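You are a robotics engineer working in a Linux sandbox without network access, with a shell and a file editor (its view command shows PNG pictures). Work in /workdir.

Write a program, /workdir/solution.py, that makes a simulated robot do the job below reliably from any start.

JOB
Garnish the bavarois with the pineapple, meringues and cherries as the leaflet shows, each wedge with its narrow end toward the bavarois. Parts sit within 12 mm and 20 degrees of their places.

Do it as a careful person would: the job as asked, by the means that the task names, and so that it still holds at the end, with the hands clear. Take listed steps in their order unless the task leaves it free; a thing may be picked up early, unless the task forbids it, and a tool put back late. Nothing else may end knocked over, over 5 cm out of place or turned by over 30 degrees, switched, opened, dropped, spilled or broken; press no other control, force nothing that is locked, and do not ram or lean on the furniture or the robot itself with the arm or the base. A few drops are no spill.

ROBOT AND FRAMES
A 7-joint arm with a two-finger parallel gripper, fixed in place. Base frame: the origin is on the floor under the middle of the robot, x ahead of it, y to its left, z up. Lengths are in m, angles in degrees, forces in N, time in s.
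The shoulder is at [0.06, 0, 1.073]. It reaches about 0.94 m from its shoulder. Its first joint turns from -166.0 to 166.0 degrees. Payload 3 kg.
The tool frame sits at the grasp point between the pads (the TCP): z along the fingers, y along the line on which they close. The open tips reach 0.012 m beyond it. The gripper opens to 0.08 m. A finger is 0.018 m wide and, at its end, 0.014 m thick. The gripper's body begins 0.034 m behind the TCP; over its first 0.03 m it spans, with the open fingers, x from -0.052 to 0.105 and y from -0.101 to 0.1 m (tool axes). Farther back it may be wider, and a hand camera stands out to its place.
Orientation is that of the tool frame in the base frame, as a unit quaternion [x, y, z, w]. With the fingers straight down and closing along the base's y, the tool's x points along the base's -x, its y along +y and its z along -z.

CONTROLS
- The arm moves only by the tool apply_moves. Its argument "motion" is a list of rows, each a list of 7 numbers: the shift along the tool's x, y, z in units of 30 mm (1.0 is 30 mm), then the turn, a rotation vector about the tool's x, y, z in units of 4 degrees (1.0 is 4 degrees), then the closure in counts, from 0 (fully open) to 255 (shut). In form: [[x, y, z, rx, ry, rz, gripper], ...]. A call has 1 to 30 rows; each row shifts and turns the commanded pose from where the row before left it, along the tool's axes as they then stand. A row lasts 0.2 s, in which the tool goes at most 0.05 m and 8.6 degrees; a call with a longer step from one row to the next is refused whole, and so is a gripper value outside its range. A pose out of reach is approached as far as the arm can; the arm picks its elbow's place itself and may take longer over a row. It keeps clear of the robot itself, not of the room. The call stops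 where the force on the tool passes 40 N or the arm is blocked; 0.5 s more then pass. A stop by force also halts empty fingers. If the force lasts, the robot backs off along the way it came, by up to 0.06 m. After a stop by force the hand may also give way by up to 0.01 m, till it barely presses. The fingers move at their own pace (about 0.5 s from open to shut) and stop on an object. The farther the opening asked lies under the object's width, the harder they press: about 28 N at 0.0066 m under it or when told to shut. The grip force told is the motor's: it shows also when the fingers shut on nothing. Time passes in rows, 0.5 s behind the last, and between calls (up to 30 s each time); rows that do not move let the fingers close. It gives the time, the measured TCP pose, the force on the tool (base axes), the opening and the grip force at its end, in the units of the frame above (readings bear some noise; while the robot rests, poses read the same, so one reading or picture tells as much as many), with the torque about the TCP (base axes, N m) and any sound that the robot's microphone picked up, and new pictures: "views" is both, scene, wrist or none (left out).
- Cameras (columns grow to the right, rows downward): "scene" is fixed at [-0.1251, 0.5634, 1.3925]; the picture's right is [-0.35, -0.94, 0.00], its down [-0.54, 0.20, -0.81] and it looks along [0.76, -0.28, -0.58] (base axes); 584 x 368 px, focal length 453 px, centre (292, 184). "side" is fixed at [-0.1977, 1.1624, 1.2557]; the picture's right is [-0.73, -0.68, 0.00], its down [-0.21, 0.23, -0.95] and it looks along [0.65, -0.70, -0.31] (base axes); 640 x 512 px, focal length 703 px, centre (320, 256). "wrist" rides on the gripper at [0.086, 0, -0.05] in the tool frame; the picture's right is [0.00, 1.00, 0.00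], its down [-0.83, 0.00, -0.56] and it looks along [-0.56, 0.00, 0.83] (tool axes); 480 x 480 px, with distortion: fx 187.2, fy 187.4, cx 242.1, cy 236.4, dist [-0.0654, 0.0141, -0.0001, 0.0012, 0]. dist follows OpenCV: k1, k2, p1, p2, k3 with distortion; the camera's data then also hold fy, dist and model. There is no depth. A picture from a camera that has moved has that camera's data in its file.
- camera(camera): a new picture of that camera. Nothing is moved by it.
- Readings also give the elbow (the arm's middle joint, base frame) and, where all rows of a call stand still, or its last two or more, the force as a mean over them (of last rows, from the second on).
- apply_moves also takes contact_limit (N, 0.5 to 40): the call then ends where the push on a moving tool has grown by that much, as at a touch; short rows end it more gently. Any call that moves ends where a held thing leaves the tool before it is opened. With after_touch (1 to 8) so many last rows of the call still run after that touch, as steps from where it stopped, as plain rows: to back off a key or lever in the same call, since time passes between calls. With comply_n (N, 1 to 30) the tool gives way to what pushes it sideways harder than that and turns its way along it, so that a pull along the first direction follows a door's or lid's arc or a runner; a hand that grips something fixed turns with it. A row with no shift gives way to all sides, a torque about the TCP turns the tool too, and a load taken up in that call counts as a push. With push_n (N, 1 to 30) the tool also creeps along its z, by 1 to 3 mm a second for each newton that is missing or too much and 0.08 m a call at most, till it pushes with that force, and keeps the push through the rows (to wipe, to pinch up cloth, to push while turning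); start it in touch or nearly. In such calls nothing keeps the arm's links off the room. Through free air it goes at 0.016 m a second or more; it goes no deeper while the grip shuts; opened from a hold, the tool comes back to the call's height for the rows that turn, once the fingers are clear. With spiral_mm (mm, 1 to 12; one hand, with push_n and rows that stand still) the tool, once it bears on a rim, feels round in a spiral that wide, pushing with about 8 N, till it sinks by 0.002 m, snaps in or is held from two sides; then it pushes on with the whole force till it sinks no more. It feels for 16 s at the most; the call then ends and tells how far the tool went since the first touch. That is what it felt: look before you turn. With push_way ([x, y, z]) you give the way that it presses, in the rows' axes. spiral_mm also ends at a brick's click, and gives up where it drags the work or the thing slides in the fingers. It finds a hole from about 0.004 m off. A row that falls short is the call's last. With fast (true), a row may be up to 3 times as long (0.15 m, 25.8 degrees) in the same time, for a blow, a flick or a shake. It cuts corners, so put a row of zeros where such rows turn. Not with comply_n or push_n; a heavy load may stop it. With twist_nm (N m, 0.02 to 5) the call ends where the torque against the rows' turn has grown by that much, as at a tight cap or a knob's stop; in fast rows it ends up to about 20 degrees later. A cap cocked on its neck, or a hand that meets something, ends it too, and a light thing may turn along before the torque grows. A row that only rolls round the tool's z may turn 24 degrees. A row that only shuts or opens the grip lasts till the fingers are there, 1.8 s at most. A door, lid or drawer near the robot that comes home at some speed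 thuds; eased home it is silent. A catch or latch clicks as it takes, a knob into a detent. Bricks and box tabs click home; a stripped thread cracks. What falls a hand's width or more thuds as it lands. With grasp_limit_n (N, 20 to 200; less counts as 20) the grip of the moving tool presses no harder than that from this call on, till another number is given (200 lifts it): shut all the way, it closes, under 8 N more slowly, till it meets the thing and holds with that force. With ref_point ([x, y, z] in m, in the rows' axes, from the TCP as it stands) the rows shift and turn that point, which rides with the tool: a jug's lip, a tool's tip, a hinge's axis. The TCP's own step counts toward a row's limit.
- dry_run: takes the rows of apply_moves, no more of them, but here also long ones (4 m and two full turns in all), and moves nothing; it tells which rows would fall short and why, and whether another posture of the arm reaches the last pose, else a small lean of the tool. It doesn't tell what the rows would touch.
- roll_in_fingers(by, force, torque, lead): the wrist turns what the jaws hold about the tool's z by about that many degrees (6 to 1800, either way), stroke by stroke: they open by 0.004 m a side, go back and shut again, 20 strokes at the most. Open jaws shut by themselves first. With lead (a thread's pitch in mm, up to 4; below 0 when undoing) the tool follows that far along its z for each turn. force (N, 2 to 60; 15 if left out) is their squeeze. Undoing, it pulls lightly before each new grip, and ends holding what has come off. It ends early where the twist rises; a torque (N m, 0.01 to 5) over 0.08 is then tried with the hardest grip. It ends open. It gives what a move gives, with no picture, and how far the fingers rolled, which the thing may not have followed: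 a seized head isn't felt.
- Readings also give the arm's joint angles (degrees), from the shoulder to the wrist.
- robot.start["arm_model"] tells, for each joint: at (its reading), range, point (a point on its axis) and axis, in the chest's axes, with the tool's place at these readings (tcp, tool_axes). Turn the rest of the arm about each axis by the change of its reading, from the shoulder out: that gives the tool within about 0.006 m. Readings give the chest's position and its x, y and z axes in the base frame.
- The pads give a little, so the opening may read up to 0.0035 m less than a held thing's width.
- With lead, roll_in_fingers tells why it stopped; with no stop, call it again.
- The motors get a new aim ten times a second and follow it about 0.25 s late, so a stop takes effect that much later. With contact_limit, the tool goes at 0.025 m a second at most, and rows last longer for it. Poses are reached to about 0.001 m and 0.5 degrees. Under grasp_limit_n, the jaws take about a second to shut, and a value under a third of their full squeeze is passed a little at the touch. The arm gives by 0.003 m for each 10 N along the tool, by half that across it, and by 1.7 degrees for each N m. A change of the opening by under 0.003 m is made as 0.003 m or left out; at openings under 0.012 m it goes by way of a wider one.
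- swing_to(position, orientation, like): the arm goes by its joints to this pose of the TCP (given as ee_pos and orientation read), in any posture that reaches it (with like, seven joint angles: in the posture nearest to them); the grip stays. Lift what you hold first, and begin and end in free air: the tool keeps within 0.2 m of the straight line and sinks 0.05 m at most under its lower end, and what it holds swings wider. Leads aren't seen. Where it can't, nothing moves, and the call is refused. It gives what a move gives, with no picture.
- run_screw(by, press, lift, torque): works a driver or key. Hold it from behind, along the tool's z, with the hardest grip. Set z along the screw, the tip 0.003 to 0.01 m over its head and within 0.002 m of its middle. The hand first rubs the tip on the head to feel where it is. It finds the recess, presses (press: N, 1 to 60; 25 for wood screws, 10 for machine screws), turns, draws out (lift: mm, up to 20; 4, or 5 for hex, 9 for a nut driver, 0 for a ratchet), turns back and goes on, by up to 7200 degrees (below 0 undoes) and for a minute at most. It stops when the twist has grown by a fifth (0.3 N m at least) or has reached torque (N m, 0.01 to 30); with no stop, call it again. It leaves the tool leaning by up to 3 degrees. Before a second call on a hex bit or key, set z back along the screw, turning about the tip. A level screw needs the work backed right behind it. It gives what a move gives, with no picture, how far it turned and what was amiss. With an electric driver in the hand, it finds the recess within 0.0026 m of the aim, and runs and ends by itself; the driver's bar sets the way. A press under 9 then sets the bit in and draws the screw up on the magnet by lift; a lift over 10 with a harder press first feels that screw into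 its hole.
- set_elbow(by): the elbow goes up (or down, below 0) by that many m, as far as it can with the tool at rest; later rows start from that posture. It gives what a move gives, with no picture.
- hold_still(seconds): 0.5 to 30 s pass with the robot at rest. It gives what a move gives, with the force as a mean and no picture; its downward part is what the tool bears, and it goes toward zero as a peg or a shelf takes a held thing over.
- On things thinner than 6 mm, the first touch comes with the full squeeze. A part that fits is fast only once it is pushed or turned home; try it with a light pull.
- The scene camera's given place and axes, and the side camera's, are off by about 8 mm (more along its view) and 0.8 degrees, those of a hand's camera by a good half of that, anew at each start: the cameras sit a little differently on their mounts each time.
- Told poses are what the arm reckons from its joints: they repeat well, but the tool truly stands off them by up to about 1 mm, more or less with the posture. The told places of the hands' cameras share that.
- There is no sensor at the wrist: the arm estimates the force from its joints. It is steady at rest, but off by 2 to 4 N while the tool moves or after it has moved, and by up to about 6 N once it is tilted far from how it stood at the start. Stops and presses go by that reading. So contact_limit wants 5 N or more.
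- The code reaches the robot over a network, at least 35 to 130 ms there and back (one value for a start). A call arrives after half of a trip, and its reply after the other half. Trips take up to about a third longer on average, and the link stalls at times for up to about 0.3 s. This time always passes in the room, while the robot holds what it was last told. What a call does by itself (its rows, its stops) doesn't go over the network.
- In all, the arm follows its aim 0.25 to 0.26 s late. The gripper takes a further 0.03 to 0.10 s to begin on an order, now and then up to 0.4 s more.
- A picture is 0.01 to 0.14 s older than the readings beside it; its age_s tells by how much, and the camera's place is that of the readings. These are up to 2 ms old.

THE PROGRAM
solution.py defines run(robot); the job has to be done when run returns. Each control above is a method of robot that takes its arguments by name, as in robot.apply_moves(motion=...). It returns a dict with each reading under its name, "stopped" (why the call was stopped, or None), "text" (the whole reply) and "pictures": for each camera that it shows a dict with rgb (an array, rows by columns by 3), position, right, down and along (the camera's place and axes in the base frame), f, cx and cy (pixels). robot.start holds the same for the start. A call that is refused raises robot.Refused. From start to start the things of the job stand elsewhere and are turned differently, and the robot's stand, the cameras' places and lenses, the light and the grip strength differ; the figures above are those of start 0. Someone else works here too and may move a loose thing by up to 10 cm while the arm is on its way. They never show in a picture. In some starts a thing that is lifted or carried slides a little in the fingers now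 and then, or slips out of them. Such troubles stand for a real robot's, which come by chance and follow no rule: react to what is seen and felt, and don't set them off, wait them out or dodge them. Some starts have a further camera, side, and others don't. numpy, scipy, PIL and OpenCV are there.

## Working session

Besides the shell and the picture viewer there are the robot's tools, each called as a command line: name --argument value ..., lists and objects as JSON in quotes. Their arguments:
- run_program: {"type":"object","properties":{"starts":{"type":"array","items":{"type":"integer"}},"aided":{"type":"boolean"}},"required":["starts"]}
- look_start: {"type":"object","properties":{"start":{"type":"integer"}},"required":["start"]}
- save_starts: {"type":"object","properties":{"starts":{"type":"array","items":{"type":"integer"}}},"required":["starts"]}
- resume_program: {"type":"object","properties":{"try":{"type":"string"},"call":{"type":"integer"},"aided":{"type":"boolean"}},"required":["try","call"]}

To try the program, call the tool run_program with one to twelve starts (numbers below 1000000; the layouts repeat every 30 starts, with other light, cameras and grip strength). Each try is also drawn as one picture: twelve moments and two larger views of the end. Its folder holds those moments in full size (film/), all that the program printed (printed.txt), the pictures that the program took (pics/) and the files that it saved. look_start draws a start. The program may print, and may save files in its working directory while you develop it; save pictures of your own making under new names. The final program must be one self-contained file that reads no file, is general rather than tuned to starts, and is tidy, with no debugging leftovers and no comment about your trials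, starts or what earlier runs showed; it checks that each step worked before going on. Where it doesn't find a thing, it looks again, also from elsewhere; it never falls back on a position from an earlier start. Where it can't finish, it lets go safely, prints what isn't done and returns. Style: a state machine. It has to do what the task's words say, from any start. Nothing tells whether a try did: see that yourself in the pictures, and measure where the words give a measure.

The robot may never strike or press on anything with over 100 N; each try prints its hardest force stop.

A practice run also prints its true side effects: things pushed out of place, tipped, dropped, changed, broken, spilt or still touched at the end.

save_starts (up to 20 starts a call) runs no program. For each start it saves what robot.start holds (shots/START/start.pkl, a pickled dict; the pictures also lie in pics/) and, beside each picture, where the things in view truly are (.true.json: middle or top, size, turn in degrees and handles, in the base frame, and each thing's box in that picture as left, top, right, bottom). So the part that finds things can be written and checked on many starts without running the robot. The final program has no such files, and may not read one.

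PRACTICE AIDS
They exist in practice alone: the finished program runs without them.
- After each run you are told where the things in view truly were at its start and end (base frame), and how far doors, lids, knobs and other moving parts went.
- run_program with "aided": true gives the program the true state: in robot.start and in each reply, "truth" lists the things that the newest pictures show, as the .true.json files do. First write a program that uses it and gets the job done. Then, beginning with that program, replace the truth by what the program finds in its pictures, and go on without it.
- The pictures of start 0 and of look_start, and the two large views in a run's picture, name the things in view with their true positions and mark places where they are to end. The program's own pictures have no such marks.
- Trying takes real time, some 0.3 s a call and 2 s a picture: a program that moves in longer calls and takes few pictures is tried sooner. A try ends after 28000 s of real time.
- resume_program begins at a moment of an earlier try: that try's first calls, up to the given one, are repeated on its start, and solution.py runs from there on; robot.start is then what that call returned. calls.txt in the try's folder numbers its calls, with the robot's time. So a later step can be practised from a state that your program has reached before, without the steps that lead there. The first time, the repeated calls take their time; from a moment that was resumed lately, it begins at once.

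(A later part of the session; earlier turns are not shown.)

```bash
cd /workdir && ls && cat src/a_head.py && cat src/b_plan.py
```

```text
pics
runs
shots
solution.py
src
start0
w
"""Garnish the pineapple bavarois as its leaflet shows.

The leaflet's steps: four wedges on the plate between the hollows, narrow end
inward; four meringues on the plate in line with the hollows; the ring on the
middle of the top; a cherry in each hollow.

Lengths are in m and angles in degrees, in the base frame unless noted.
"""

from collections import Counter
from dataclasses import dataclass, field, replace
from enum import Enum, auto
from itertools import product

import cv2
import numpy as np
from scipy.optimize import least_squares, linear_sum_assignment
from scipy.spatial.transform import Rotation

# --------------------------------------------------------------------------
# The things of the job
# --------------------------------------------------------------------------

TABLE_Z = 0.740
TRAY_Z, TRAY_RIM_Z = 0.744, 0.752
TRAY_HALF = np.array([0.100, 0.125])
PLATE_Z, PLATE_RIM_Z = 0.748, 0.755
PLATE_WELL_RADIUS, PLATE_RADIUS = 0.114, 0.132
TOP_Z, TOP_RADIUS, FOOT_RADIUS = 0.818, 0.061, 0.081
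GARNISH_RADIUS = 0.098          # wedges and meringues, from the plate's middle
HOLLOW_RADIUS = 0.042           # hollows, from the plate's middle
HOLLOW_DEPTH = 0.002
LEAFLET_WIDTH, LEAFLET_LENGTH, LEAFLET_LEAN = 0.420, 0.297, 28.0

PLACE_SLACK, TURN_SLACK = 0.007, 12.0       # well inside the 12 mm and 20 degrees allowed

UP = np.array([0.0, 0.0, 1.0])


def unit(angle):
    """The level unit vector(s) that point toward the given angle(s)."""
    a = np.radians(angle)
    return np.stack([np.cos(a), np.sin(a), np.zeros_like(a)], axis=-1)


def bearing(vector):
    return np.degrees(np.arctan2(vector[..., 1], vector[..., 0]))


def wrap(angle, low=-180.0):
    return (angle - low) % 360.0 + low


def level_distance(a, b):
    return np.hypot(a[..., 0] - b[..., 0], a[..., 1] - b[..., 1])


def at_height(point, z):
    return np.array([point[0], point[1], z])


def revolved(profile):
    """Points on a body of revolution, from (radius, height) pairs."""
    circle = unit(np.arange(0.0, 360.0, 10.0))
    return np.vstack([r * circle + z * UP for r, z in profile])


@dataclass(frozen=True, eq=False)
class Kind:
    """A kind of garnish. Its frame has the origin in the middle of its foot."""
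    name: str
    count: int
    height: float
    radius: float       # of an upright cylinder that holds it
    width: float        # between the pads
    squeeze_to: float   # the opening to ask for; a brittle part gets a light pinch
    tip_gaps: tuple     # heights of the fingertips over its foot at which it holds well
    hull: np.ndarray    # points whose convex hull is its shape


WEDGE = Kind("wedge", 4, 0.016, 0.017, 0.025, 0.0, (0.002, 0.005, 0.0095), np.array(   # x: toward the wide end
    [(x, side * y, z) for x, y in ((-0.011, 0.0067), (0.011, 0.0122))
     for side in (-1, 1) for z in (0.0, 0.016)]))
MERINGUE = Kind("meringue", 4, 0.027, 0.014, 0.028, 0.0238, (0.003, 0.0045), revolved(
    [(0.012, 0.0), (0.014, 0.005), (0.0125, 0.011), (0.007, 0.02), (0.001, 0.027)]))
RING = Kind("ring", 1, 0.015, 0.027, 0.052, 0.0, (0.004,), revolved(
    [(0.021, 0.0), (0.0258, 0.003), (0.0258, 0.0115), (0.021, 0.0145)]))
CHERRY = Kind("cherry", 4, 0.018, 0.010, 0.020, 0.0, (0.005,), revolved(
    [(0.0096 * np.cos(a), 0.009 + 0.0094 * np.sin(a)) for a in np.radians(np.arange(-70, 71, 20))]))
STEPS = (WEDGE, MERINGUE, RING, CHERRY)


@dataclass(eq=False)
class Part:
    """A garnish, or a place for one."""
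    kind: Kind
    pos: np.ndarray
    yaw: float = 0.0

    def matches(self, other, slack=PLACE_SLACK, turn_slack=TURN_SLACK):
        return (other.kind is self.kind and np.linalg.norm(other.pos - self.pos) < slack
                and (self.kind is not WEDGE or abs(wrap(other.yaw - self.yaw)) < turn_slack))


@dataclass(eq=False)
class Site:
    """Where a larger thing stands, and how it is turned."""
    pos: np.ndarray
    yaw: float = 0.0

    def local(self, points):
        offset = points - self.pos
        return offset @ unit(self.yaw), offset @ unit(self.yaw + 90.0)


@dataclass
class World:
    plate: Site = None      # yaw: toward one of the hollows
    leaflet: Site = None    # the middle of its lower edge; yaw: along that edge, to the right
    trays: list = field(default_factory=list)
    parts: list = field(default_factory=list)

    def places(self, kind):
        """Where the leaflet shows the parts of this kind."""
        middle = at_height(self.plate.pos, 0.0)
        if kind is RING:
            return [Part(kind, middle + TOP_Z * UP)]
        radius, z, turn = {WEDGE: (GARNISH_RADIUS, PLATE_Z, 45.0),
                           MERINGUE: (GARNISH_RADIUS, PLATE_Z, 0.0),
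                           CHERRY: (HOLLOW_RADIUS, TOP_Z - HOLLOW_DEPTH, 0.0)}[kind]
        angles = self.plate.yaw + turn + 90.0 * np.arange(4)
        return [Part(kind, middle + radius * unit(a) + z * UP, a) for a in angles]



    def open_places(self, kind):
        return [place for place in self.places(kind) if not any(map(place.matches, self.parts))]

    def loose_parts(self, kind):
        return [part for part in self.parts if part.kind is kind and not any(map(part.matches, self.places(kind)))]

    def missing(self, kind):
        return kind.count - sum(part.kind is kind for part in self.parts)

    def floor_under(self, point):
        """The height of the plate, tray or table at this point."""
        radius = level_distance(point, self.plate.pos)
        if radius < PLATE_RADIUS:
            return np.interp(radius, [PLATE_WELL_RADIUS - 0.005, PLATE_RADIUS], [PLATE_Z, PLATE_RIM_Z])
        return TRAY_Z if any((np.abs(tray.local(point)) < TRAY_HALF).all() for tray in self.trays) else TABLE_Z
# --------------------------------------------------------------------------
# The arm and the hand: reach and clearance
# --------------------------------------------------------------------------

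SHOULDER = np.array([0.06, 0.0, 1.073])
UPPER_ARM, FOREARM, FOREARM_SKEW = 0.3266, 0.3928, 12.1
WRIST_OFFSET, HAND_LENGTH = 0.088, 0.207
MAX_OPENING = 0.08
TIP_LENGTH, TIP_HALF_WIDTH = 0.012, 0.009
JAW_PLAY = 0.007        # between each open pad and the part
HOVER = 0.055           # height of the look over a grasp
CAMERA = np.array([0.086, 0.0, -0.05])


@dataclass(frozen=True, eq=False)
class Pose:
    """A tool pose whose fingers close along a level line.

    heading: where the camera's side of the hand faces.
    lean: how far the fingers point toward that side, which lifts the camera.
    """
    pos: np.ndarray
    heading: float
    lean: float = 0.0

    @property
    def axes(self):
        ahead, lean = unit(self.heading), np.radians(self.lean)
        x = np.cos(lean) * ahead + np.sin(lean) * UP
        z = np.sin(lean) * ahead - np.cos(lean) * UP
        return np.column_stack([x, unit(self.heading - 90.0), z])

    @property
    def turn(self):
        """The heading counted from the way back to the shoulder, as the last joint winds."""
        return wrap(self.heading - bearing(SHOULDER - self.pos), -135.0)

    def raised(self, by):
        return replace(self, pos=self.pos + by * UP)

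    def at(self, z):
        return replace(self, pos=at_height(self.pos, z))


def facing_back(pos, turn=0.0, lean=0.0):
    return Pose(pos, bearing(SHOULDER - pos) + turn, lean)


def interpolate(a, b, step, turn_step):
    """Poses from a (left out) to b, on an arc round the shoulder."""
    def polar(pose):
        offset = pose.pos - SHOULDER
        return np.array([np.hypot(*offset[:2]), bearing(offset), pose.pos[2], pose.turn, pose.lean])

    start, change = polar(a), polar(b) - polar(a)
    arc = np.radians(change[1]) * max(start[0], start[0] + change[0])
    length = np.linalg.norm([change[0], arc, change[2]])
    angle = np.hypot(change[1] + change[3], change[4])
    count = int(np.ceil(max(length / step, angle / turn_step, 1.0)))
    poses = []
    for share in np.arange(1, count + 1) / count:
        radius, azimuth, z, turn, lean = start + share * change
        poses.append(Pose(at_height(SHOULDER + radius * unit(azimuth), z), azimuth + 180.0 + turn, lean))
    return poses


def penalty(margin, scale):
    """A cost that fades as the margin grows and is infinite where there is none."""
    return np.exp(-margin / scale) if margin >= 0 else np.inf


def posture_cost(pose):
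    """How near the pose comes to the arm's limits, with the elbow up."""
    x, y, z = pose.axes.T
    flange = pose.pos - HAND_LENGTH * z - SHOULDER
    back = (flange @ z) * z - flange
    back /= np.linalg.norm(back)
    wrist = flange + WRIST_OFFSET * back
    span = np.linalg.norm(wrist)
    stretch = UPPER_ARM + FOREARM - 0.002 - span
    if stretch < 0 or span < 0.21:
        return np.inf
    at_wrist = np.arccos((FOREARM ** 2 + span ** 2 - UPPER_ARM ** 2) / (2 * FOREARM * span))
    bend = np.degrees(np.arctan2(-wrist @ back, wrist @ z) - at_wrist) - FOREARM_SKEW
    roll = wrap(np.degrees(np.arctan2(y @ back, x @ back)), -135.0)
    return (penalty(stretch, 0.008) + penalty(bend + 25.0, 8.0)
            + penalty(min(roll + 112.0, 204.0 - roll), 8.0))


def box_points(xs, ys, zs):
    return np.stack(np.meshgrid(xs, ys, zs), axis=-1).reshape(-1, 3)


def finger_points(opening):
    """Points on both fingers, in tool axes."""
    finger = np.vstack([
        box_points([-TIP_HALF_WIDTH, 0.0, TIP_HALF_WIDTH], opening / 2 + np.linspace(0, thick, 3), [z])
        for z, thick in ((TIP_LENGTH, 0.014), (0.003, 0.015), (-0.008, 0.019), (-0.02, 0.024), (-0.032, 0.027))])
    return np.vstack([finger, finger * [1, -1, 1]])


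BODY_POINTS = np.vstack(       # the gripper's body, the block on its back, the camera and the wrist
    [box_points([-half, 0.0, half], np.linspace(-0.102, 0.102, 15), [z])
     for half, z in ((0.021, -0.034), (0.025, -0.05), (0.028, -0.07), (0.032, -0.1))]
    + [box_points([-0.053, -0.038], np.linspace(-0.03, 0.03, 5), [-0.045, -0.065, -0.09])]
    + [box_points([x], [-0.015, 0.0, 0.015], [z])
       for x, z in ((0.075, -0.056), (0.096, -0.042), (0.111, -0.064), (0.05, -0.085))]
    + [revolved([(0.05, -0.11), (0.085, -0.14), (0.06, -0.2), (0.06, -0.27)])[::3]])


def cylinder_distance(points, middle, radius, top):
    out, above = level_distance(points, middle) - radius, points[:, 2] - top
    return np.hypot(np.maximum(out, 0), np.maximum(above, 0)) + np.minimum(np.maximum(out, above), 0)


def bavarois_distance(points, plate):
    share = np.clip((points[:, 2] - PLATE_Z) / (TOP_Z - PLATE_Z), 0.0, 1.0)
    return cylinder_distance(points, plate.pos, FOOT_RADIUS + share * (TOP_RADIUS - FOOT_RADIUS), TOP_Z)


def leaflet_distance(points, leaflet):
    along, behind = leaflet.local(points)
    height, lean = points[:, 2] - TABLE_Z, np.radians(LEAFLET_LEAN)
    gaps = np.stack([height * np.sin(lean) - behind * np.cos(lean),
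                     np.abs(along) - LEAFLET_WIDTH / 2,
                     height - LEAFLET_LENGTH * np.cos(lean)])
    return np.linalg.norm(np.maximum(gaps, 0), axis=0) + np.minimum(gaps.max(axis=0), 0)


def rim_distance(points, tray):
    x, y = tray.local(points)
    edge = np.maximum(np.abs(x) - TRAY_HALF[0], np.abs(y) - TRAY_HALF[1])
    return np.maximum(np.abs(edge + 0.003) - 0.004, points[:, 2] - TRAY_RIM_Z)


def plate_rim_distance(points, plate):
    radius = level_distance(points, plate.pos)
    surface = np.interp(radius, [PLATE_WELL_RADIUS - 0.01, PLATE_WELL_RADIUS, PLATE_RADIUS - 0.004],
                        [PLATE_Z - 0.005, PLATE_Z, PLATE_RIM_Z])
    return np.maximum(points[:, 2] - surface, radius - PLATE_RADIUS)


def clearance_cost(world, pose, opening, handled=None):
    """How near the hand comes to anything but the part that it handles."""
    fingers = pose.pos + finger_points(opening) @ pose.axes.T
    body = pose.pos + BODY_POINTS @ pose.axes.T
    hand = np.vstack([fingers, body])
    cost = penalty(bavarois_distance(body, world.plate).min() - 0.004, 0.004)
    cost += penalty(body[:, 2].min() - TRAY_Z - 0.006, 0.005)
    cost += penalty(plate_rim_distance(body, world.plate).min() - 0.004, 0.004)
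    cost += 0.3 * penalty(plate_rim_distance(fingers, world.plate).min(), 0.002)
    if fingers[:, 2].min() < TOP_Z:
        cost += penalty(bavarois_distance(fingers, world.plate).min() - 0.002, 0.003)
    if world.leaflet:
        cost += penalty(leaflet_distance(hand, world.leaflet).min() - 0.004, 0.01)
    for tray in world.trays:
        cost += penalty(rim_distance(hand, tray).min() - 0.001, 0.002)
    for part in world.parts:
        if part is not handled and level_distance(part.pos, pose.pos) < 0.16:
            top = part.pos[2] + part.kind.height
            cost += penalty(cylinder_distance(hand, part.pos, part.kind.radius, top).min() - 0.001, 0.003)
    return cost


# --------------------------------------------------------------------------
# Choosing grasps and routes
# --------------------------------------------------------------------------

LEANS = (-25.0, -20.0, -15.0, 0.0, 7.0, 12.0, 15.0, 20.0, 25.0, 30.0, 35.0, 40.0, 45.0, 50.0)


def open_width(kind):
    return min(kind.width + 2 * JAW_PLAY, MAX_OPENING)


def grasp_pose(part, heading, lean, tip_gap):
    """The pose with the pads on the part's middle and the tips just off its support."""
    a = np.radians(lean)
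    height = TIP_LENGTH * np.cos(a) + TIP_HALF_WIDTH * abs(np.sin(a)) + tip_gap
    return Pose(part.pos + height * UP - 0.004 * np.sin(a) * unit(heading), heading, lean)


def grasp_cost(world, pose, kind, handled):
    cost = posture_cost(pose)
    if np.isfinite(cost):
        cost += clearance_cost(world, pose, open_width(kind), handled)
        cost += 0.004 * abs(pose.lean) + 0.0003 * abs(pose.turn - 20.0)
    return cost


def grasp_options(world, site, handled):
    """The best pose at a part or a place, as (cost, pose), for each way to hold the part.

    A way to hold is the lean, the height of the tips and, for a wedge, the side that the camera faces.
    """
    options = {}
    if site.kind is WEDGE:
        headings = {end: [site.yaw + end] for end in (0.0, 90.0, 180.0, 270.0)}
    else:
        headings = {0.0: bearing(site.pos - SHOULDER) + np.arange(0.0, 360.0, 7.5)}
    for lean, tip_gap, end in product(LEANS, site.kind.tip_gaps, headings):
        poses = [grasp_pose(site, heading, lean, tip_gap) for heading in headings[end]]
        cost, pose = min(((grasp_cost(world, p, site.kind, handled), p) for p in poses), key=lambda o: o[0])
        if np.isfinite(cost):
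            options[lean, tip_gap, end] = cost + 6000.0 * tip_gap ** 2, pose
    return options


@dataclass(eq=False)
class Transfer:
    part: Part
    place: Part
    pick: Pose
    put: Pose
    cost: float


def best_transfer(part, place, picks, puts):
    transfers = [Transfer(part, place, picks[way][1], puts[way][1], picks[way][0] + puts[way][0])
                 for way in picks if way in puts]
    return min(transfers, key=lambda t: t.cost, default=None)


def relay_transfer(world, part, place, picks, puts):
    """A move to a free spot on a tray, from which the part can be taken the way its place needs."""
    spots = [tray.pos + x * unit(tray.yaw) + y * unit(tray.yaw + 90.0) for tray in world.trays
             for x, y in product(np.linspace(-0.045, 0.045, 3), np.linspace(-0.07, 0.07, 5))]
    spots = [spot for spot in spots if all(other is part or level_distance(other.pos, spot) > other.kind.radius + 0.025
                                           for other in world.parts)]
    relays = []
    for spot in sorted(spots, key=lambda spot: level_distance(spot, part.pos))[:8]:
        for turn in (0.0, 90.0, 180.0, 270.0) if part.kind is WEDGE else (0.0,):
            stop = Part(part.kind, spot, part.yaw + turn)
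            options = grasp_options(world, stop, part)
            there, onward = best_transfer(part, stop, picks, options), best_transfer(stop, place, options, puts)
            if there and onward:
                relays.append(replace(there, cost=there.cost + onward.cost))
    return min(relays, key=lambda t: t.cost, default=None)


def plan_transfer(world, kind):
    """The next move of a loose part of this kind toward an open place, or None."""
    parts, places = world.loose_parts(kind), world.open_places(kind)
    astray = next(((part, place) for part, place in product(parts, places)
                   if np.linalg.norm(part.pos - place.pos) < 0.045), None)
    if astray:
        parts, places = [astray[0]], [astray[1]]
    if not parts:
        return None
    picks = [grasp_options(world, part, part) for part in parts]
    puts = [grasp_options(world, place, astray and astray[0]) for place in places]
    transfers = [[best_transfer(part, place, pick, put) for place, put in zip(places, puts)]
                 for part, pick in zip(parts, picks)]
    costs = np.array([[t.cost if t else 50.0 if pick else 100.0 for t in row] for row, pick in zip(transfers, picks)])
    i, j = min(zip(*linear_sum_assignment(costs)), key=lambda pair: costs[pair])
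    if costs[i, j] > 2.0:
        relay = relay_transfer(world, parts[i], places[j], picks[i], puts[j])
        if relay and relay.cost + 0.3 < costs[i, j]:
            return relay
    return transfers[i][j]


def vantage(world, current, target, height):
    """A pose with the camera so high over the target, or as near to that as the arm gets."""
    outward = unit(bearing(target - SHOULDER))
    options = []
    for turn, lean, short in product(np.arange(-60.0, 181.0, 30.0), (5.0, 15.0, 25.0), (0.0, 0.04, 0.1, 0.2, 0.35)):
        pose = facing_back(target - short * outward + height * UP, turn, lean)
        pose = replace(pose, pos=pose.pos - pose.axes @ CAMERA)
        cost = posture_cost(pose) + clearance_cost(world, pose, MAX_OPENING)
        options.append((cost + 15.0 * short + 0.02 * abs(lean - 15.0) + 0.001 * abs(pose.turn - current.turn), pose))
    cost, pose = min(options, key=lambda option: option[0])
    return pose if np.isfinite(cost) else None


def route(world, start, goal, opening, handled=None):
    """Up, across and down: the cheapest such way from start to goal, drawn in where it would be out of reach."""
    lowest = max(start.pos[2], goal.pos[2])
    best, best_cost = None, np.inf
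    for rise, inward in sorted(product(np.arange(0.0, 0.25, 0.02), (0.0, 0.06, 0.14)), key=sum):
        detour = 2.0 * (rise + inward)
        if detour > best_cost:
            break
        way = [start.at(lowest + rise), goal.at(lowest + rise)]
        if inward:
            across = interpolate(*way, 0.01, 2.0)
            way[1:1] = [replace(pose, pos=pose.pos - inward * unit(bearing(pose.pos - SHOULDER)))
                        for pose in (across[len(across) // 4], across[3 * len(across) // 4])]
        cost = detour + max(min(clearance_cost(world, pose.raised(-0.008), opening, handled), 1000.0)
                            + 0.1 * min(posture_cost(pose), 100.0)
                            for a, b in zip(way, way[1:]) for pose in interpolate(a, b, 0.015, 6.0))
        if cost < best_cost:
            best, best_cost = way + [goal], cost
    return best
```

```bash
cd /workdir && cat src/c_view.py
```

```text
# --------------------------------------------------------------------------
# Pictures
# --------------------------------------------------------------------------

def smooth(image, sigma):
    return cv2.GaussianBlur(image, (0, 0), sigma)


def ramp(values, low, high):
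    return np.clip((values - low) / (high - low), 0.0, 1.0)


def pixels_at(image, pixels, fill=0.0):
    """The image's values at (column, row) pairs."""
    flat = np.ascontiguousarray(pixels.reshape(-1, pixels.shape[-2], 2), np.float32)
    values = cv2.remap(image, flat, None, cv2.INTER_LINEAR, borderMode=cv2.BORDER_CONSTANT, borderValue=fill)
    return values.reshape(pixels.shape[:-1])


def level_grid(middle, half, cell):
    """A square of points round the middle, at its height."""
    steps = cell * np.arange(-round(half / cell), round(half / cell) + 1)
    x, y = np.meshgrid(steps, steps)
    return middle + np.dstack([x, y, np.zeros_like(x)])


def ring_mean(image, inner, outer, cell):
    """For each cell of a level grid, the mean over a ring round it."""
    radius = level_distance(level_grid(np.zeros(3), outer, cell), np.zeros(3))
    kernel = ((radius >= inner) & (radius <= outer)).astype(np.float32)
    return cv2.filter2D(image, -1, kernel / kernel.sum())


def first(pair):
    return pair[0]


def peak(scores):
    return np.unravel_index(np.argmax(scores), scores.shape)


class View:
    """A picture, its camera's geometry and its colours as logarithms, which shade does not change.

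    mount: how far the camera truly sits from its told place, as a shift and a turn in its own axes.
    """

    def __init__(self, picture, mount=np.zeros(6)):
        self.picture = picture
        self.mounted(mount)
        channels = np.log(smooth(np.asarray(picture["rgb"], np.float32), 0.6) + 4.0)
        self.light = channels[..., 1].copy()
        self.red, self.blue = channels[..., 0] - self.light, channels[..., 2] - self.light
        self.clear = np.ones_like(self.light)

    def mounted(self, mount):
        told = np.column_stack([self.picture[axis] for axis in ("right", "down", "along")])
        self.position = np.asarray(self.picture["position"]) + told @ mount[:3]
        self.axes = told @ Rotation.from_rotvec(mount[3:], degrees=True).as_matrix()
        return self

    def project(self, points):
        """The pixels of these points; those outside the lens's field land outside the picture."""
        local = (points - self.position) @ self.axes
        ahead = local[..., 2] > 0.4 * np.linalg.norm(local, axis=-1)
        depth = np.where(ahead, local[..., 2], 1.0)
        x, y = local[..., 0] / depth, local[..., 1] / depth
        lens = self.picture
        if lens.get("dist") is not None:
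            k1, k2, p1, p2, k3 = lens["dist"]
            r2 = x * x + y * y
            gain = 1 + r2 * (k1 + r2 * (k2 + r2 * k3))
            x, y = (x * gain + 2 * p1 * x * y + p2 * (r2 + 2 * x * x),
                    y * gain + 2 * p2 * x * y + p1 * (r2 + 2 * y * y))
        pixels = np.stack([lens["f"] * x + lens["cx"], lens.get("fy", lens["f"]) * y + lens["cy"]], axis=-1)
        return np.where(ahead[..., None], pixels, -1000.0)

    def sample(self, image, points, fill=0.0):
        return pixels_at(image, self.project(points), fill)

    def cover(self, points):
        """Mark what lies behind the convex body with these points as hidden."""
        pixels = self.project(points)
        pixels = pixels[pixels[:, 0] > -1000.0]
        if len(pixels) >= 3:
            cv2.fillConvexPoly(self.clear, cv2.convexHull(np.round(pixels).astype(np.int32)), 0.0)


FINGER_SHADE = np.vstack([box_points([-0.011, 0.011], [-0.002, 0.017], [0.014, -0.008]),
                          box_points([-0.012, 0.012], [0.004, 0.034], [-0.036])])
BODY_SHADE = box_points([-0.01, 0.023], np.linspace(-0.1, 0.1, 21), [-0.033, -0.06])


def wrist_view(reading, mount):
    """The hand camera's picture, with what the hand itself hides marked."""
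    view = View(reading["pictures"]["wrist"], mount)
    axes = Rotation.from_quat(reading["orientation"]).as_matrix()
    finger = FINGER_SHADE + [0.0, reading["opening"] / 2, 0.0]
    for points in (finger, finger * [1, -1, 1], BODY_SHADE):
        view.cover(np.asarray(reading["ee_pos"]) + points @ axes.T)
    return view


# --------------------------------------------------------------------------
# Finding the plate, the leaflet and the trays
# --------------------------------------------------------------------------

PLATE_SCORE = 0.009


def find_plate(view, middle, half):
    """The likeliest middle of a teal plate under a yellow top, with its score."""
    cell = 0.004
    grid = level_grid(at_height(middle, PLATE_RIM_Z), half + 0.16, cell)
    teal = view.sample(np.clip(view.blue - view.red, -0.3, 0.15), grid, -0.2)
    yellow = view.sample(np.clip(-view.blue - 0.15, 0.0, 0.27) * view.clear, grid + (TOP_Z - PLATE_RIM_Z) * UP)
    rim = ring_mean(teal, 0.105, 0.13, cell) - ring_mean(teal, 0.135, 0.16, cell)
    scores = np.maximum(rim, 0.0) * ring_mean(yellow, 0.0, 0.058, cell) * (level_distance(grid, middle) < half)
    return scores.max(), at_height(grid[peak(scores)], 0.0)


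def find_hollows(view, middle):
    """The plate's site and the pixels of the four hollows' middles, or None."""
    cell, rim = 0.0005, 0.010
    grid = level_grid(at_height(middle, TOP_Z), 0.085, cell)
    orange = ramp(view.sample(view.red - view.blue, grid), 0.0, 1.6)
    spots = ring_mean(orange, 0.0, 0.008, cell) - ring_mean(orange, 0.012, 0.016, cell)
    middles = level_grid(grid[len(grid) // 2, len(grid) // 2], 0.025, 0.001)
    pattern = HOLLOW_RADIUS * unit(np.arange(0.0, 90.0, 1.5)[:, None] + 90.0 * np.arange(4))
    cells = (middles[:, :, None, None] + pattern - grid[0, 0])[..., :2] / cell
    scores = np.sort(pixels_at(spots, cells.reshape(len(middles), -1, 2)).reshape(cells.shape[:-1]))[..., :3].mean(-1)
    row, column, turn = peak(scores)
    if scores.max() < 0.08:
        return None
    circle = unit(np.arange(0.0, 360.0, 7.5))
    pixels = []
    for hollow in middles[row, column] + pattern[turn]:
        for half, step in ((0.005, 0.0005), (0.0006, 0.0001)):
            tries = level_grid(hollow, half, step)
            outer, inner = (view.sample(view.light, tries[:, :, None] + r * circle) for r in (rim + 0.0008, rim - 0.0008))
            hollow = tries[peak(np.tanh(np.abs(outer - inner) / 0.12).mean(axis=-1))]
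        pixels.append(view.project(hollow))
    return Site(at_height(middles[row, column], 0.0), bearing(pattern[turn, 0])), np.array(pixels)


def calibrate(sightings):
    """The hand camera's mount and the plate's site that fit the hollows in all views, and the misfit in pixels."""
    guess = sightings[0][1]

    def misfit(values):
        errors = []
        for view, site, pixels in sightings:
            yaw = values[8] + 90.0 * round((site.yaw - guess.yaw) / 90.0)
            hollows = [*values[6:8], TOP_Z] + HOLLOW_RADIUS * unit(yaw + 90.0 * np.arange(4))
            errors.append((view.mounted(values[:6]).project(hollows) - pixels).ravel() / 0.5)
        return np.concatenate(errors + [values[:3] / 0.004, values[3:6] / 0.4])

    fit = least_squares(misfit, [*np.zeros(6), *guess.pos[:2], guess.yaw], loss="soft_l1",
                        x_scale=[0.001] * 3 + [0.3] * 3 + [0.001] * 2 + [1.0])
    return fit.x[:6], Site(at_height(fit.x[6:8], 0.0), fit.x[8]), 0.5 * np.median(np.abs(fit.fun[:-6]))


LEAFLET_PLATES = ((-0.1535, 0.190, 0.045, 0.0335),     # the drawn plates: middle and half axes on its face
                  (-0.026, 0.071, 0.0685, 0.051),
                  (0.1255, 0.0645, 0.0515, 0.0515))
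LEAFLET_SCORE = 0.05


def find_leaflet(views, plate):
    """The leaflet's site, from the teal plates drawn on it, with its score."""
    circle = unit(np.arange(0.0, 360.0, 20.0))[:, :2]
    bands = ((0.88, 1.0), (1.15, -0.6), (0.4, -0.4))
    marks = np.vstack([[u, v] + size * circle * [a, b] for u, v, a, b in LEAFLET_PLATES for size, _ in bands])
    weights = np.tile(np.repeat([w for _, w in bands], len(circle)), len(LEAFLET_PLATES)) / (3 * len(circle))
    teals = [np.where(view.clear, np.clip(view.blue - view.red, -0.4, 0.1), -0.2).astype(np.float32) for view in views]
    lean = np.radians(LEAFLET_LEAN)

    def best_of(grid, yaw):
        upward = np.sin(lean) * unit(yaw + 90.0) + np.cos(lean) * UP
        points = grid.reshape(-1, 1, 3) + marks[:, :1] * unit(yaw) + marks[:, 1:] * upward
        scores = sum(view.sample(teal, points, -0.2) @ weights for view, teal in zip(views, teals)) / len(views)
        return scores.max(), Site(grid.reshape(-1, 3)[scores.argmax()], yaw)

    grid = level_grid(at_height(plate.pos, TABLE_Z + 0.0015), 0.45, 0.01)
    facing = bearing(plate.pos - SHOULDER) - 90.0
    _, site = max((best_of(grid, facing + turn) for turn in np.arange(-75.0, 76.0, 5.0)), key=first)
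    grid = level_grid(site.pos, 0.012, 0.002)
    return max((best_of(grid, site.yaw + turn) for turn in np.arange(-5.0, 5.1, 1.0)), key=first)


TRAY_SCORE = 0.5


def find_tray(view, near):
    """The site of the tray round this point, from the sharp lines of its rim, with its score."""
    cell = 0.001
    grid = level_grid(at_height(near, TRAY_RIM_Z - 0.002), 0.28, cell)
    light, seen = view.sample(view.light, grid), view.sample(view.clear, grid)
    seen = cv2.erode(seen, np.ones((7, 7))) > 0.99
    lines = smooth(light, 1.0) - smooth(light, 3.0)
    slopes = [cv2.Sobel(lines, cv2.CV_32F, *order) / 8 for order in ((1, 0), (0, 1))]
    along = np.linspace(-0.85, 0.85, 16)[:, None]

    def best_of(middles, yaw):
        x, y = unit(yaw), unit(yaw + 90.0)
        sides = []
        for across, lengthwise, (reach, length) in ((x, y, TRAY_HALF), (y, x, TRAY_HALF[::-1])):
            crossing = np.abs(slopes[0] * across[0] + slopes[1] * across[1])
            parallel = np.abs(slopes[0] * lengthwise[0] + slopes[1] * lengthwise[1])
            edge = smooth(np.where(seen, np.tanh(np.maximum(crossing - 2 * parallel, 0) / 0.012), 0.3).astype(np.float32), 2.0)
            for side in (-1, 1):
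                points = middles[:, :, None] + side * (reach - 0.003) * across + along * length * lengthwise
                sides.append(pixels_at(edge, (points - grid[0, 0])[..., :2] / cell).mean(axis=-1))
        scores = np.mean(sides, axis=0)
        return scores.max(), Site(at_height(middles[peak(scores)], TRAY_Z), yaw)

    middles = level_grid(grid[len(grid) // 2, len(grid) // 2], 0.11, 0.003)
    _, site = max((best_of(middles, yaw) for yaw in np.arange(0.0, 180.0, 3.0)), key=first)
    middles = level_grid(site.pos, 0.004, 0.001)
    return max((best_of(middles, site.yaw + turn) for turn in np.arange(-2.0, 2.1, 0.5)), key=first)


# --------------------------------------------------------------------------
# Finding the garnishes
# --------------------------------------------------------------------------

PART_SCORES = {WEDGE: 0.45, MERINGUE: 0.2, RING: 0.4, CHERRY: 0.35}
SIGHT = 0.34        # parts are made out up to this far from the camera


def paleness(view):
    return ramp(view.blue, -0.65, -0.5) * ramp(view.red, -0.14, -0.06) * (1 - ramp(view.red, 0.35, 0.5))


def likeness(view, kind):
    """How much each pixel looks like this kind, from 0 to 1. A meringue is as pale as its tray, but ridged."""
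    if kind is CHERRY:
        return ramp(view.red + 0.5 * np.minimum(view.blue, 0.0), 0.3, 0.7)
    if kind is MERINGUE:
        ridges = smooth(np.abs(smooth(view.light, 0.8) - smooth(view.light, 2.0)), 2.0)
        return ramp(ridges, 0.004, 0.014) * paleness(view)
    yellow = -view.blue - np.maximum(view.red - 0.4, 0.0)
    ground = cv2.morphologyEx(smooth(yellow, 1.5), cv2.MORPH_OPEN, np.ones((81, 81)))
    return ramp(yellow - np.clip(ground, 0.15, 0.6), 0.25, 0.65)


def outline(view, part, count=48):
    """Evenly spread pixels on the part's outline, and the outward normals there."""
    points = part.pos + part.kind.hull @ Rotation.from_euler("z", part.yaw, degrees=True).as_matrix().T
    corners = cv2.convexHull(view.project(points).astype(np.float32))[:, 0]
    sides = np.roll(corners, -1, axis=0) - corners
    lengths = np.linalg.norm(sides, axis=1) + 1e-9
    ends = np.cumsum(lengths)
    spread = (np.arange(count) + 0.5) / count * ends[-1]
    side = np.searchsorted(ends, spread)
    forward = sides[side] / lengths[side, None]
    pixels = corners[side] + forward * (spread - ends[side] + lengths[side])[:, None]
    return pixels, forward @ [[0.0, -1.0], [1.0, 0.0]]


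def outline_scores(view, image, part, shifts, gap):
    """For each shift of the part, how well the picture shows its outline there, from 0 to 1."""
    pixels, normals = outline(view, part)
    middle = part.pos + part.kind.height / 2 * UP
    pixels = pixels + (view.project(middle + shifts) - view.project(middle))[..., None, :]

    def across(channel, out):
        return pixels_at(channel, pixels + out * normals)

    def edge(out):
        steps = [weight * (across(channel, out - 1.3) - across(channel, out + 1.3))
                 for weight, channel in ((1.0, view.light), (CW, view.red), (CW, view.blue))]
        return np.tanh(np.linalg.norm(steps, axis=0) / SC)

    if part.kind is MERINGUE:
        marks = (edge(IN - 0.8) + edge(IN + 0.8)) / 2 - BG * edge(OUT)
    else:
        marks = sum(across(image, -out) - across(image, out) for out in (gap, 2 * gap)) / 2
    seen = across(view.clear, 0.0)
    return (marks * seen).sum(axis=-1) / np.maximum(seen.sum(axis=-1), 0.75 * len(normals))
CW,SC,BG,OUT,IN=2.0,0.15,0.7,3.5,-0.5

def fit_part(view, image, part):
    """The part moved and turned to where its outline fits best, with its score."""
    def fits(part, turns, half, step, gap):
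        shifts = level_grid(np.zeros(3), half, step)
        for turn in turns if part.kind is WEDGE else [0.0]:
            scores = outline_scores(view, image, replace(part, yaw=part.yaw + turn), shifts, gap)
            yield scores.max(), Part(part.kind, part.pos + shifts[peak(scores)], wrap(part.yaw + turn))

    rough = sorted(fits(part, np.arange(0.0, 360.0, 8.0), 0.008, 0.001, 1.5), key=first, reverse=True)
    starts = []
    for _, guess in rough:
        if len(starts) < 4 and all(abs(wrap(guess.yaw - other.yaw)) > 30.0 for other in starts):
            starts.append(guess)
    return max((fit for guess in starts for fit in fits(guess, np.arange(-7.5, 8.0, 1.5), 0.0018, 0.0003, 1.0)), key=first)


def find_parts(view, kind, middle, half, floor=None):
    """Parts of this kind near middle, as (score, part). floor gives the height on which they stand, else middle's."""
    cell = 0.0015
    image = likeness(view, kind) * view.clear
    grid = level_grid(middle, half + 0.04, cell)
    plan = view.sample(image, grid + 0.45 * kind.height * UP)
    size = kind.width / 2
    hole = 0.45 * size if kind is RING else 0.0
    blobs = ring_mean(plan, hole, size, cell) - 0.7 * ring_mean(plan, 1.5 * size, 1.5 * size + 0.006, cell)
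    tops = (blobs >= cv2.dilate(blobs, np.ones((11, 11)))) & (blobs > 0.2) & (level_distance(grid, middle) < half)
    found = []
    for pos in grid[tops][np.argsort(-blobs[tops])[:16]]:
        score, part = fit_part(view, image, Part(kind, at_height(pos, floor(pos)) if floor else pos))
        if kind is MERINGUE:
            core = part.pos + 0.5 * kind.hull + 0.005 * UP
            score *= ramp(view.sample(paleness(view) * view.clear, core).mean(), 0.4, 0.8)
        if score > PART_SCORES[kind]:
            found.append((score, part))
    return found


def in_plain_sight(view, part):
    offset = part.pos - view.position
    if np.linalg.norm(offset) > SIGHT or np.hypot(*offset[:2]) > -1.5 * offset[2]:
        return False
    return view.sample(view.clear, part.pos + 1.1 * part.kind.hull).mean() > 0.9


def observe(world, view):
    """Bring the world's parts into line with a picture of the hand's camera; gives the parts that it shows."""
    below = at_height(view.position, TRAY_Z)
    reach = np.sqrt(max(SIGHT ** 2 - (view.position[2] - TRAY_Z) ** 2, 0.0))
    top = at_height(world.plate.pos, TOP_Z)
    if world.leaflet:
        view.cover(leaflet_points(world.leaflet))
    found, known = [], [part for part in world.parts if part.pos[2] > TOP_Z - 0.01 and in_plain_sight(view, part)]
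    if view.position[2] > TOP_Z + 0.04:
        found += [fit for kind in STEPS for fit in find_parts(view, kind, top - SEAT[kind] * UP, TOP_RADIUS - 0.004)]
    view.cover(world.plate.pos + revolved([(FOOT_RADIUS - 0.002, PLATE_Z), (TOP_RADIUS + 0.001, TOP_Z)]))
    for _, part in found:
        view.cover(part.pos + 1.1 * part.kind.hull)
    known += [part for part in world.parts if part.pos[2] < TOP_Z - 0.01 and in_plain_sight(view, part)]
    found += [(score, part) for kind in STEPS for score, part in find_parts(view, kind, below, reach, world.floor_under)
              if in_plain_sight(view, part)]

    shown = []
    for _, part in sorted(found, key=lambda fit: (fit[1].kind is not RING, fit[1].kind is MERINGUE, -fit[0])):
        if sum(other.kind is part.kind for other in shown) < part.kind.count and not any(overlap(part, o) for o in shown):
            shown.append(part)
    parts = list(shown)
    for part in world.parts:
        if (part not in known and not any(overlap(part, other) for other in shown)
                and sum(other.kind is part.kind for other in parts) <= part.kind.count):
            parts.append(part)
    world.parts = parts
    return shown
SEAT = {WEDGE: 0, MERINGUE: 0, RING: 0, CHERRY: 0.004}


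def overlap(a, b):
    return np.linalg.norm(a.pos - b.pos) < 0.35 * (a.kind.width + b.kind.width)


def leaflet_points(leaflet):
    lean = np.radians(LEAFLET_LEAN)
    upward = np.sin(lean) * unit(leaflet.yaw + 90.0) + np.cos(lean) * UP
    face = box_points(np.linspace(-0.5, 0.5, 15) * (LEAFLET_WIDTH + 0.01), np.linspace(0.0, LEAFLET_LENGTH, 11), [0.0])
    return leaflet.pos + face[:, :1] * unit(leaflet.yaw) + face[:, 1:2] * upward


def tray_hints(world, view):
    """Points on the table round which a distant picture shows most pineapple or cherries, the best first."""
    view.cover(world.plate.pos + revolved([(PLATE_RADIUS, PLATE_Z), (TOP_RADIUS, TOP_Z)]))
    if world.leaflet:
        view.cover(leaflet_points(world.leaflet))
    hints = []
    for kind in (WEDGE, CHERRY):
        points = np.array([part.pos for _, part in find_parts(view, kind, at_height(world.plate.pos, TRAY_Z), 0.55)])
        for point in points:
            company = level_distance(points, point) < 0.14
            hints.append((company.sum(), points[company].mean(axis=0)))
    return [point for _, point in sorted(hints, key=first, reverse=True)]
```

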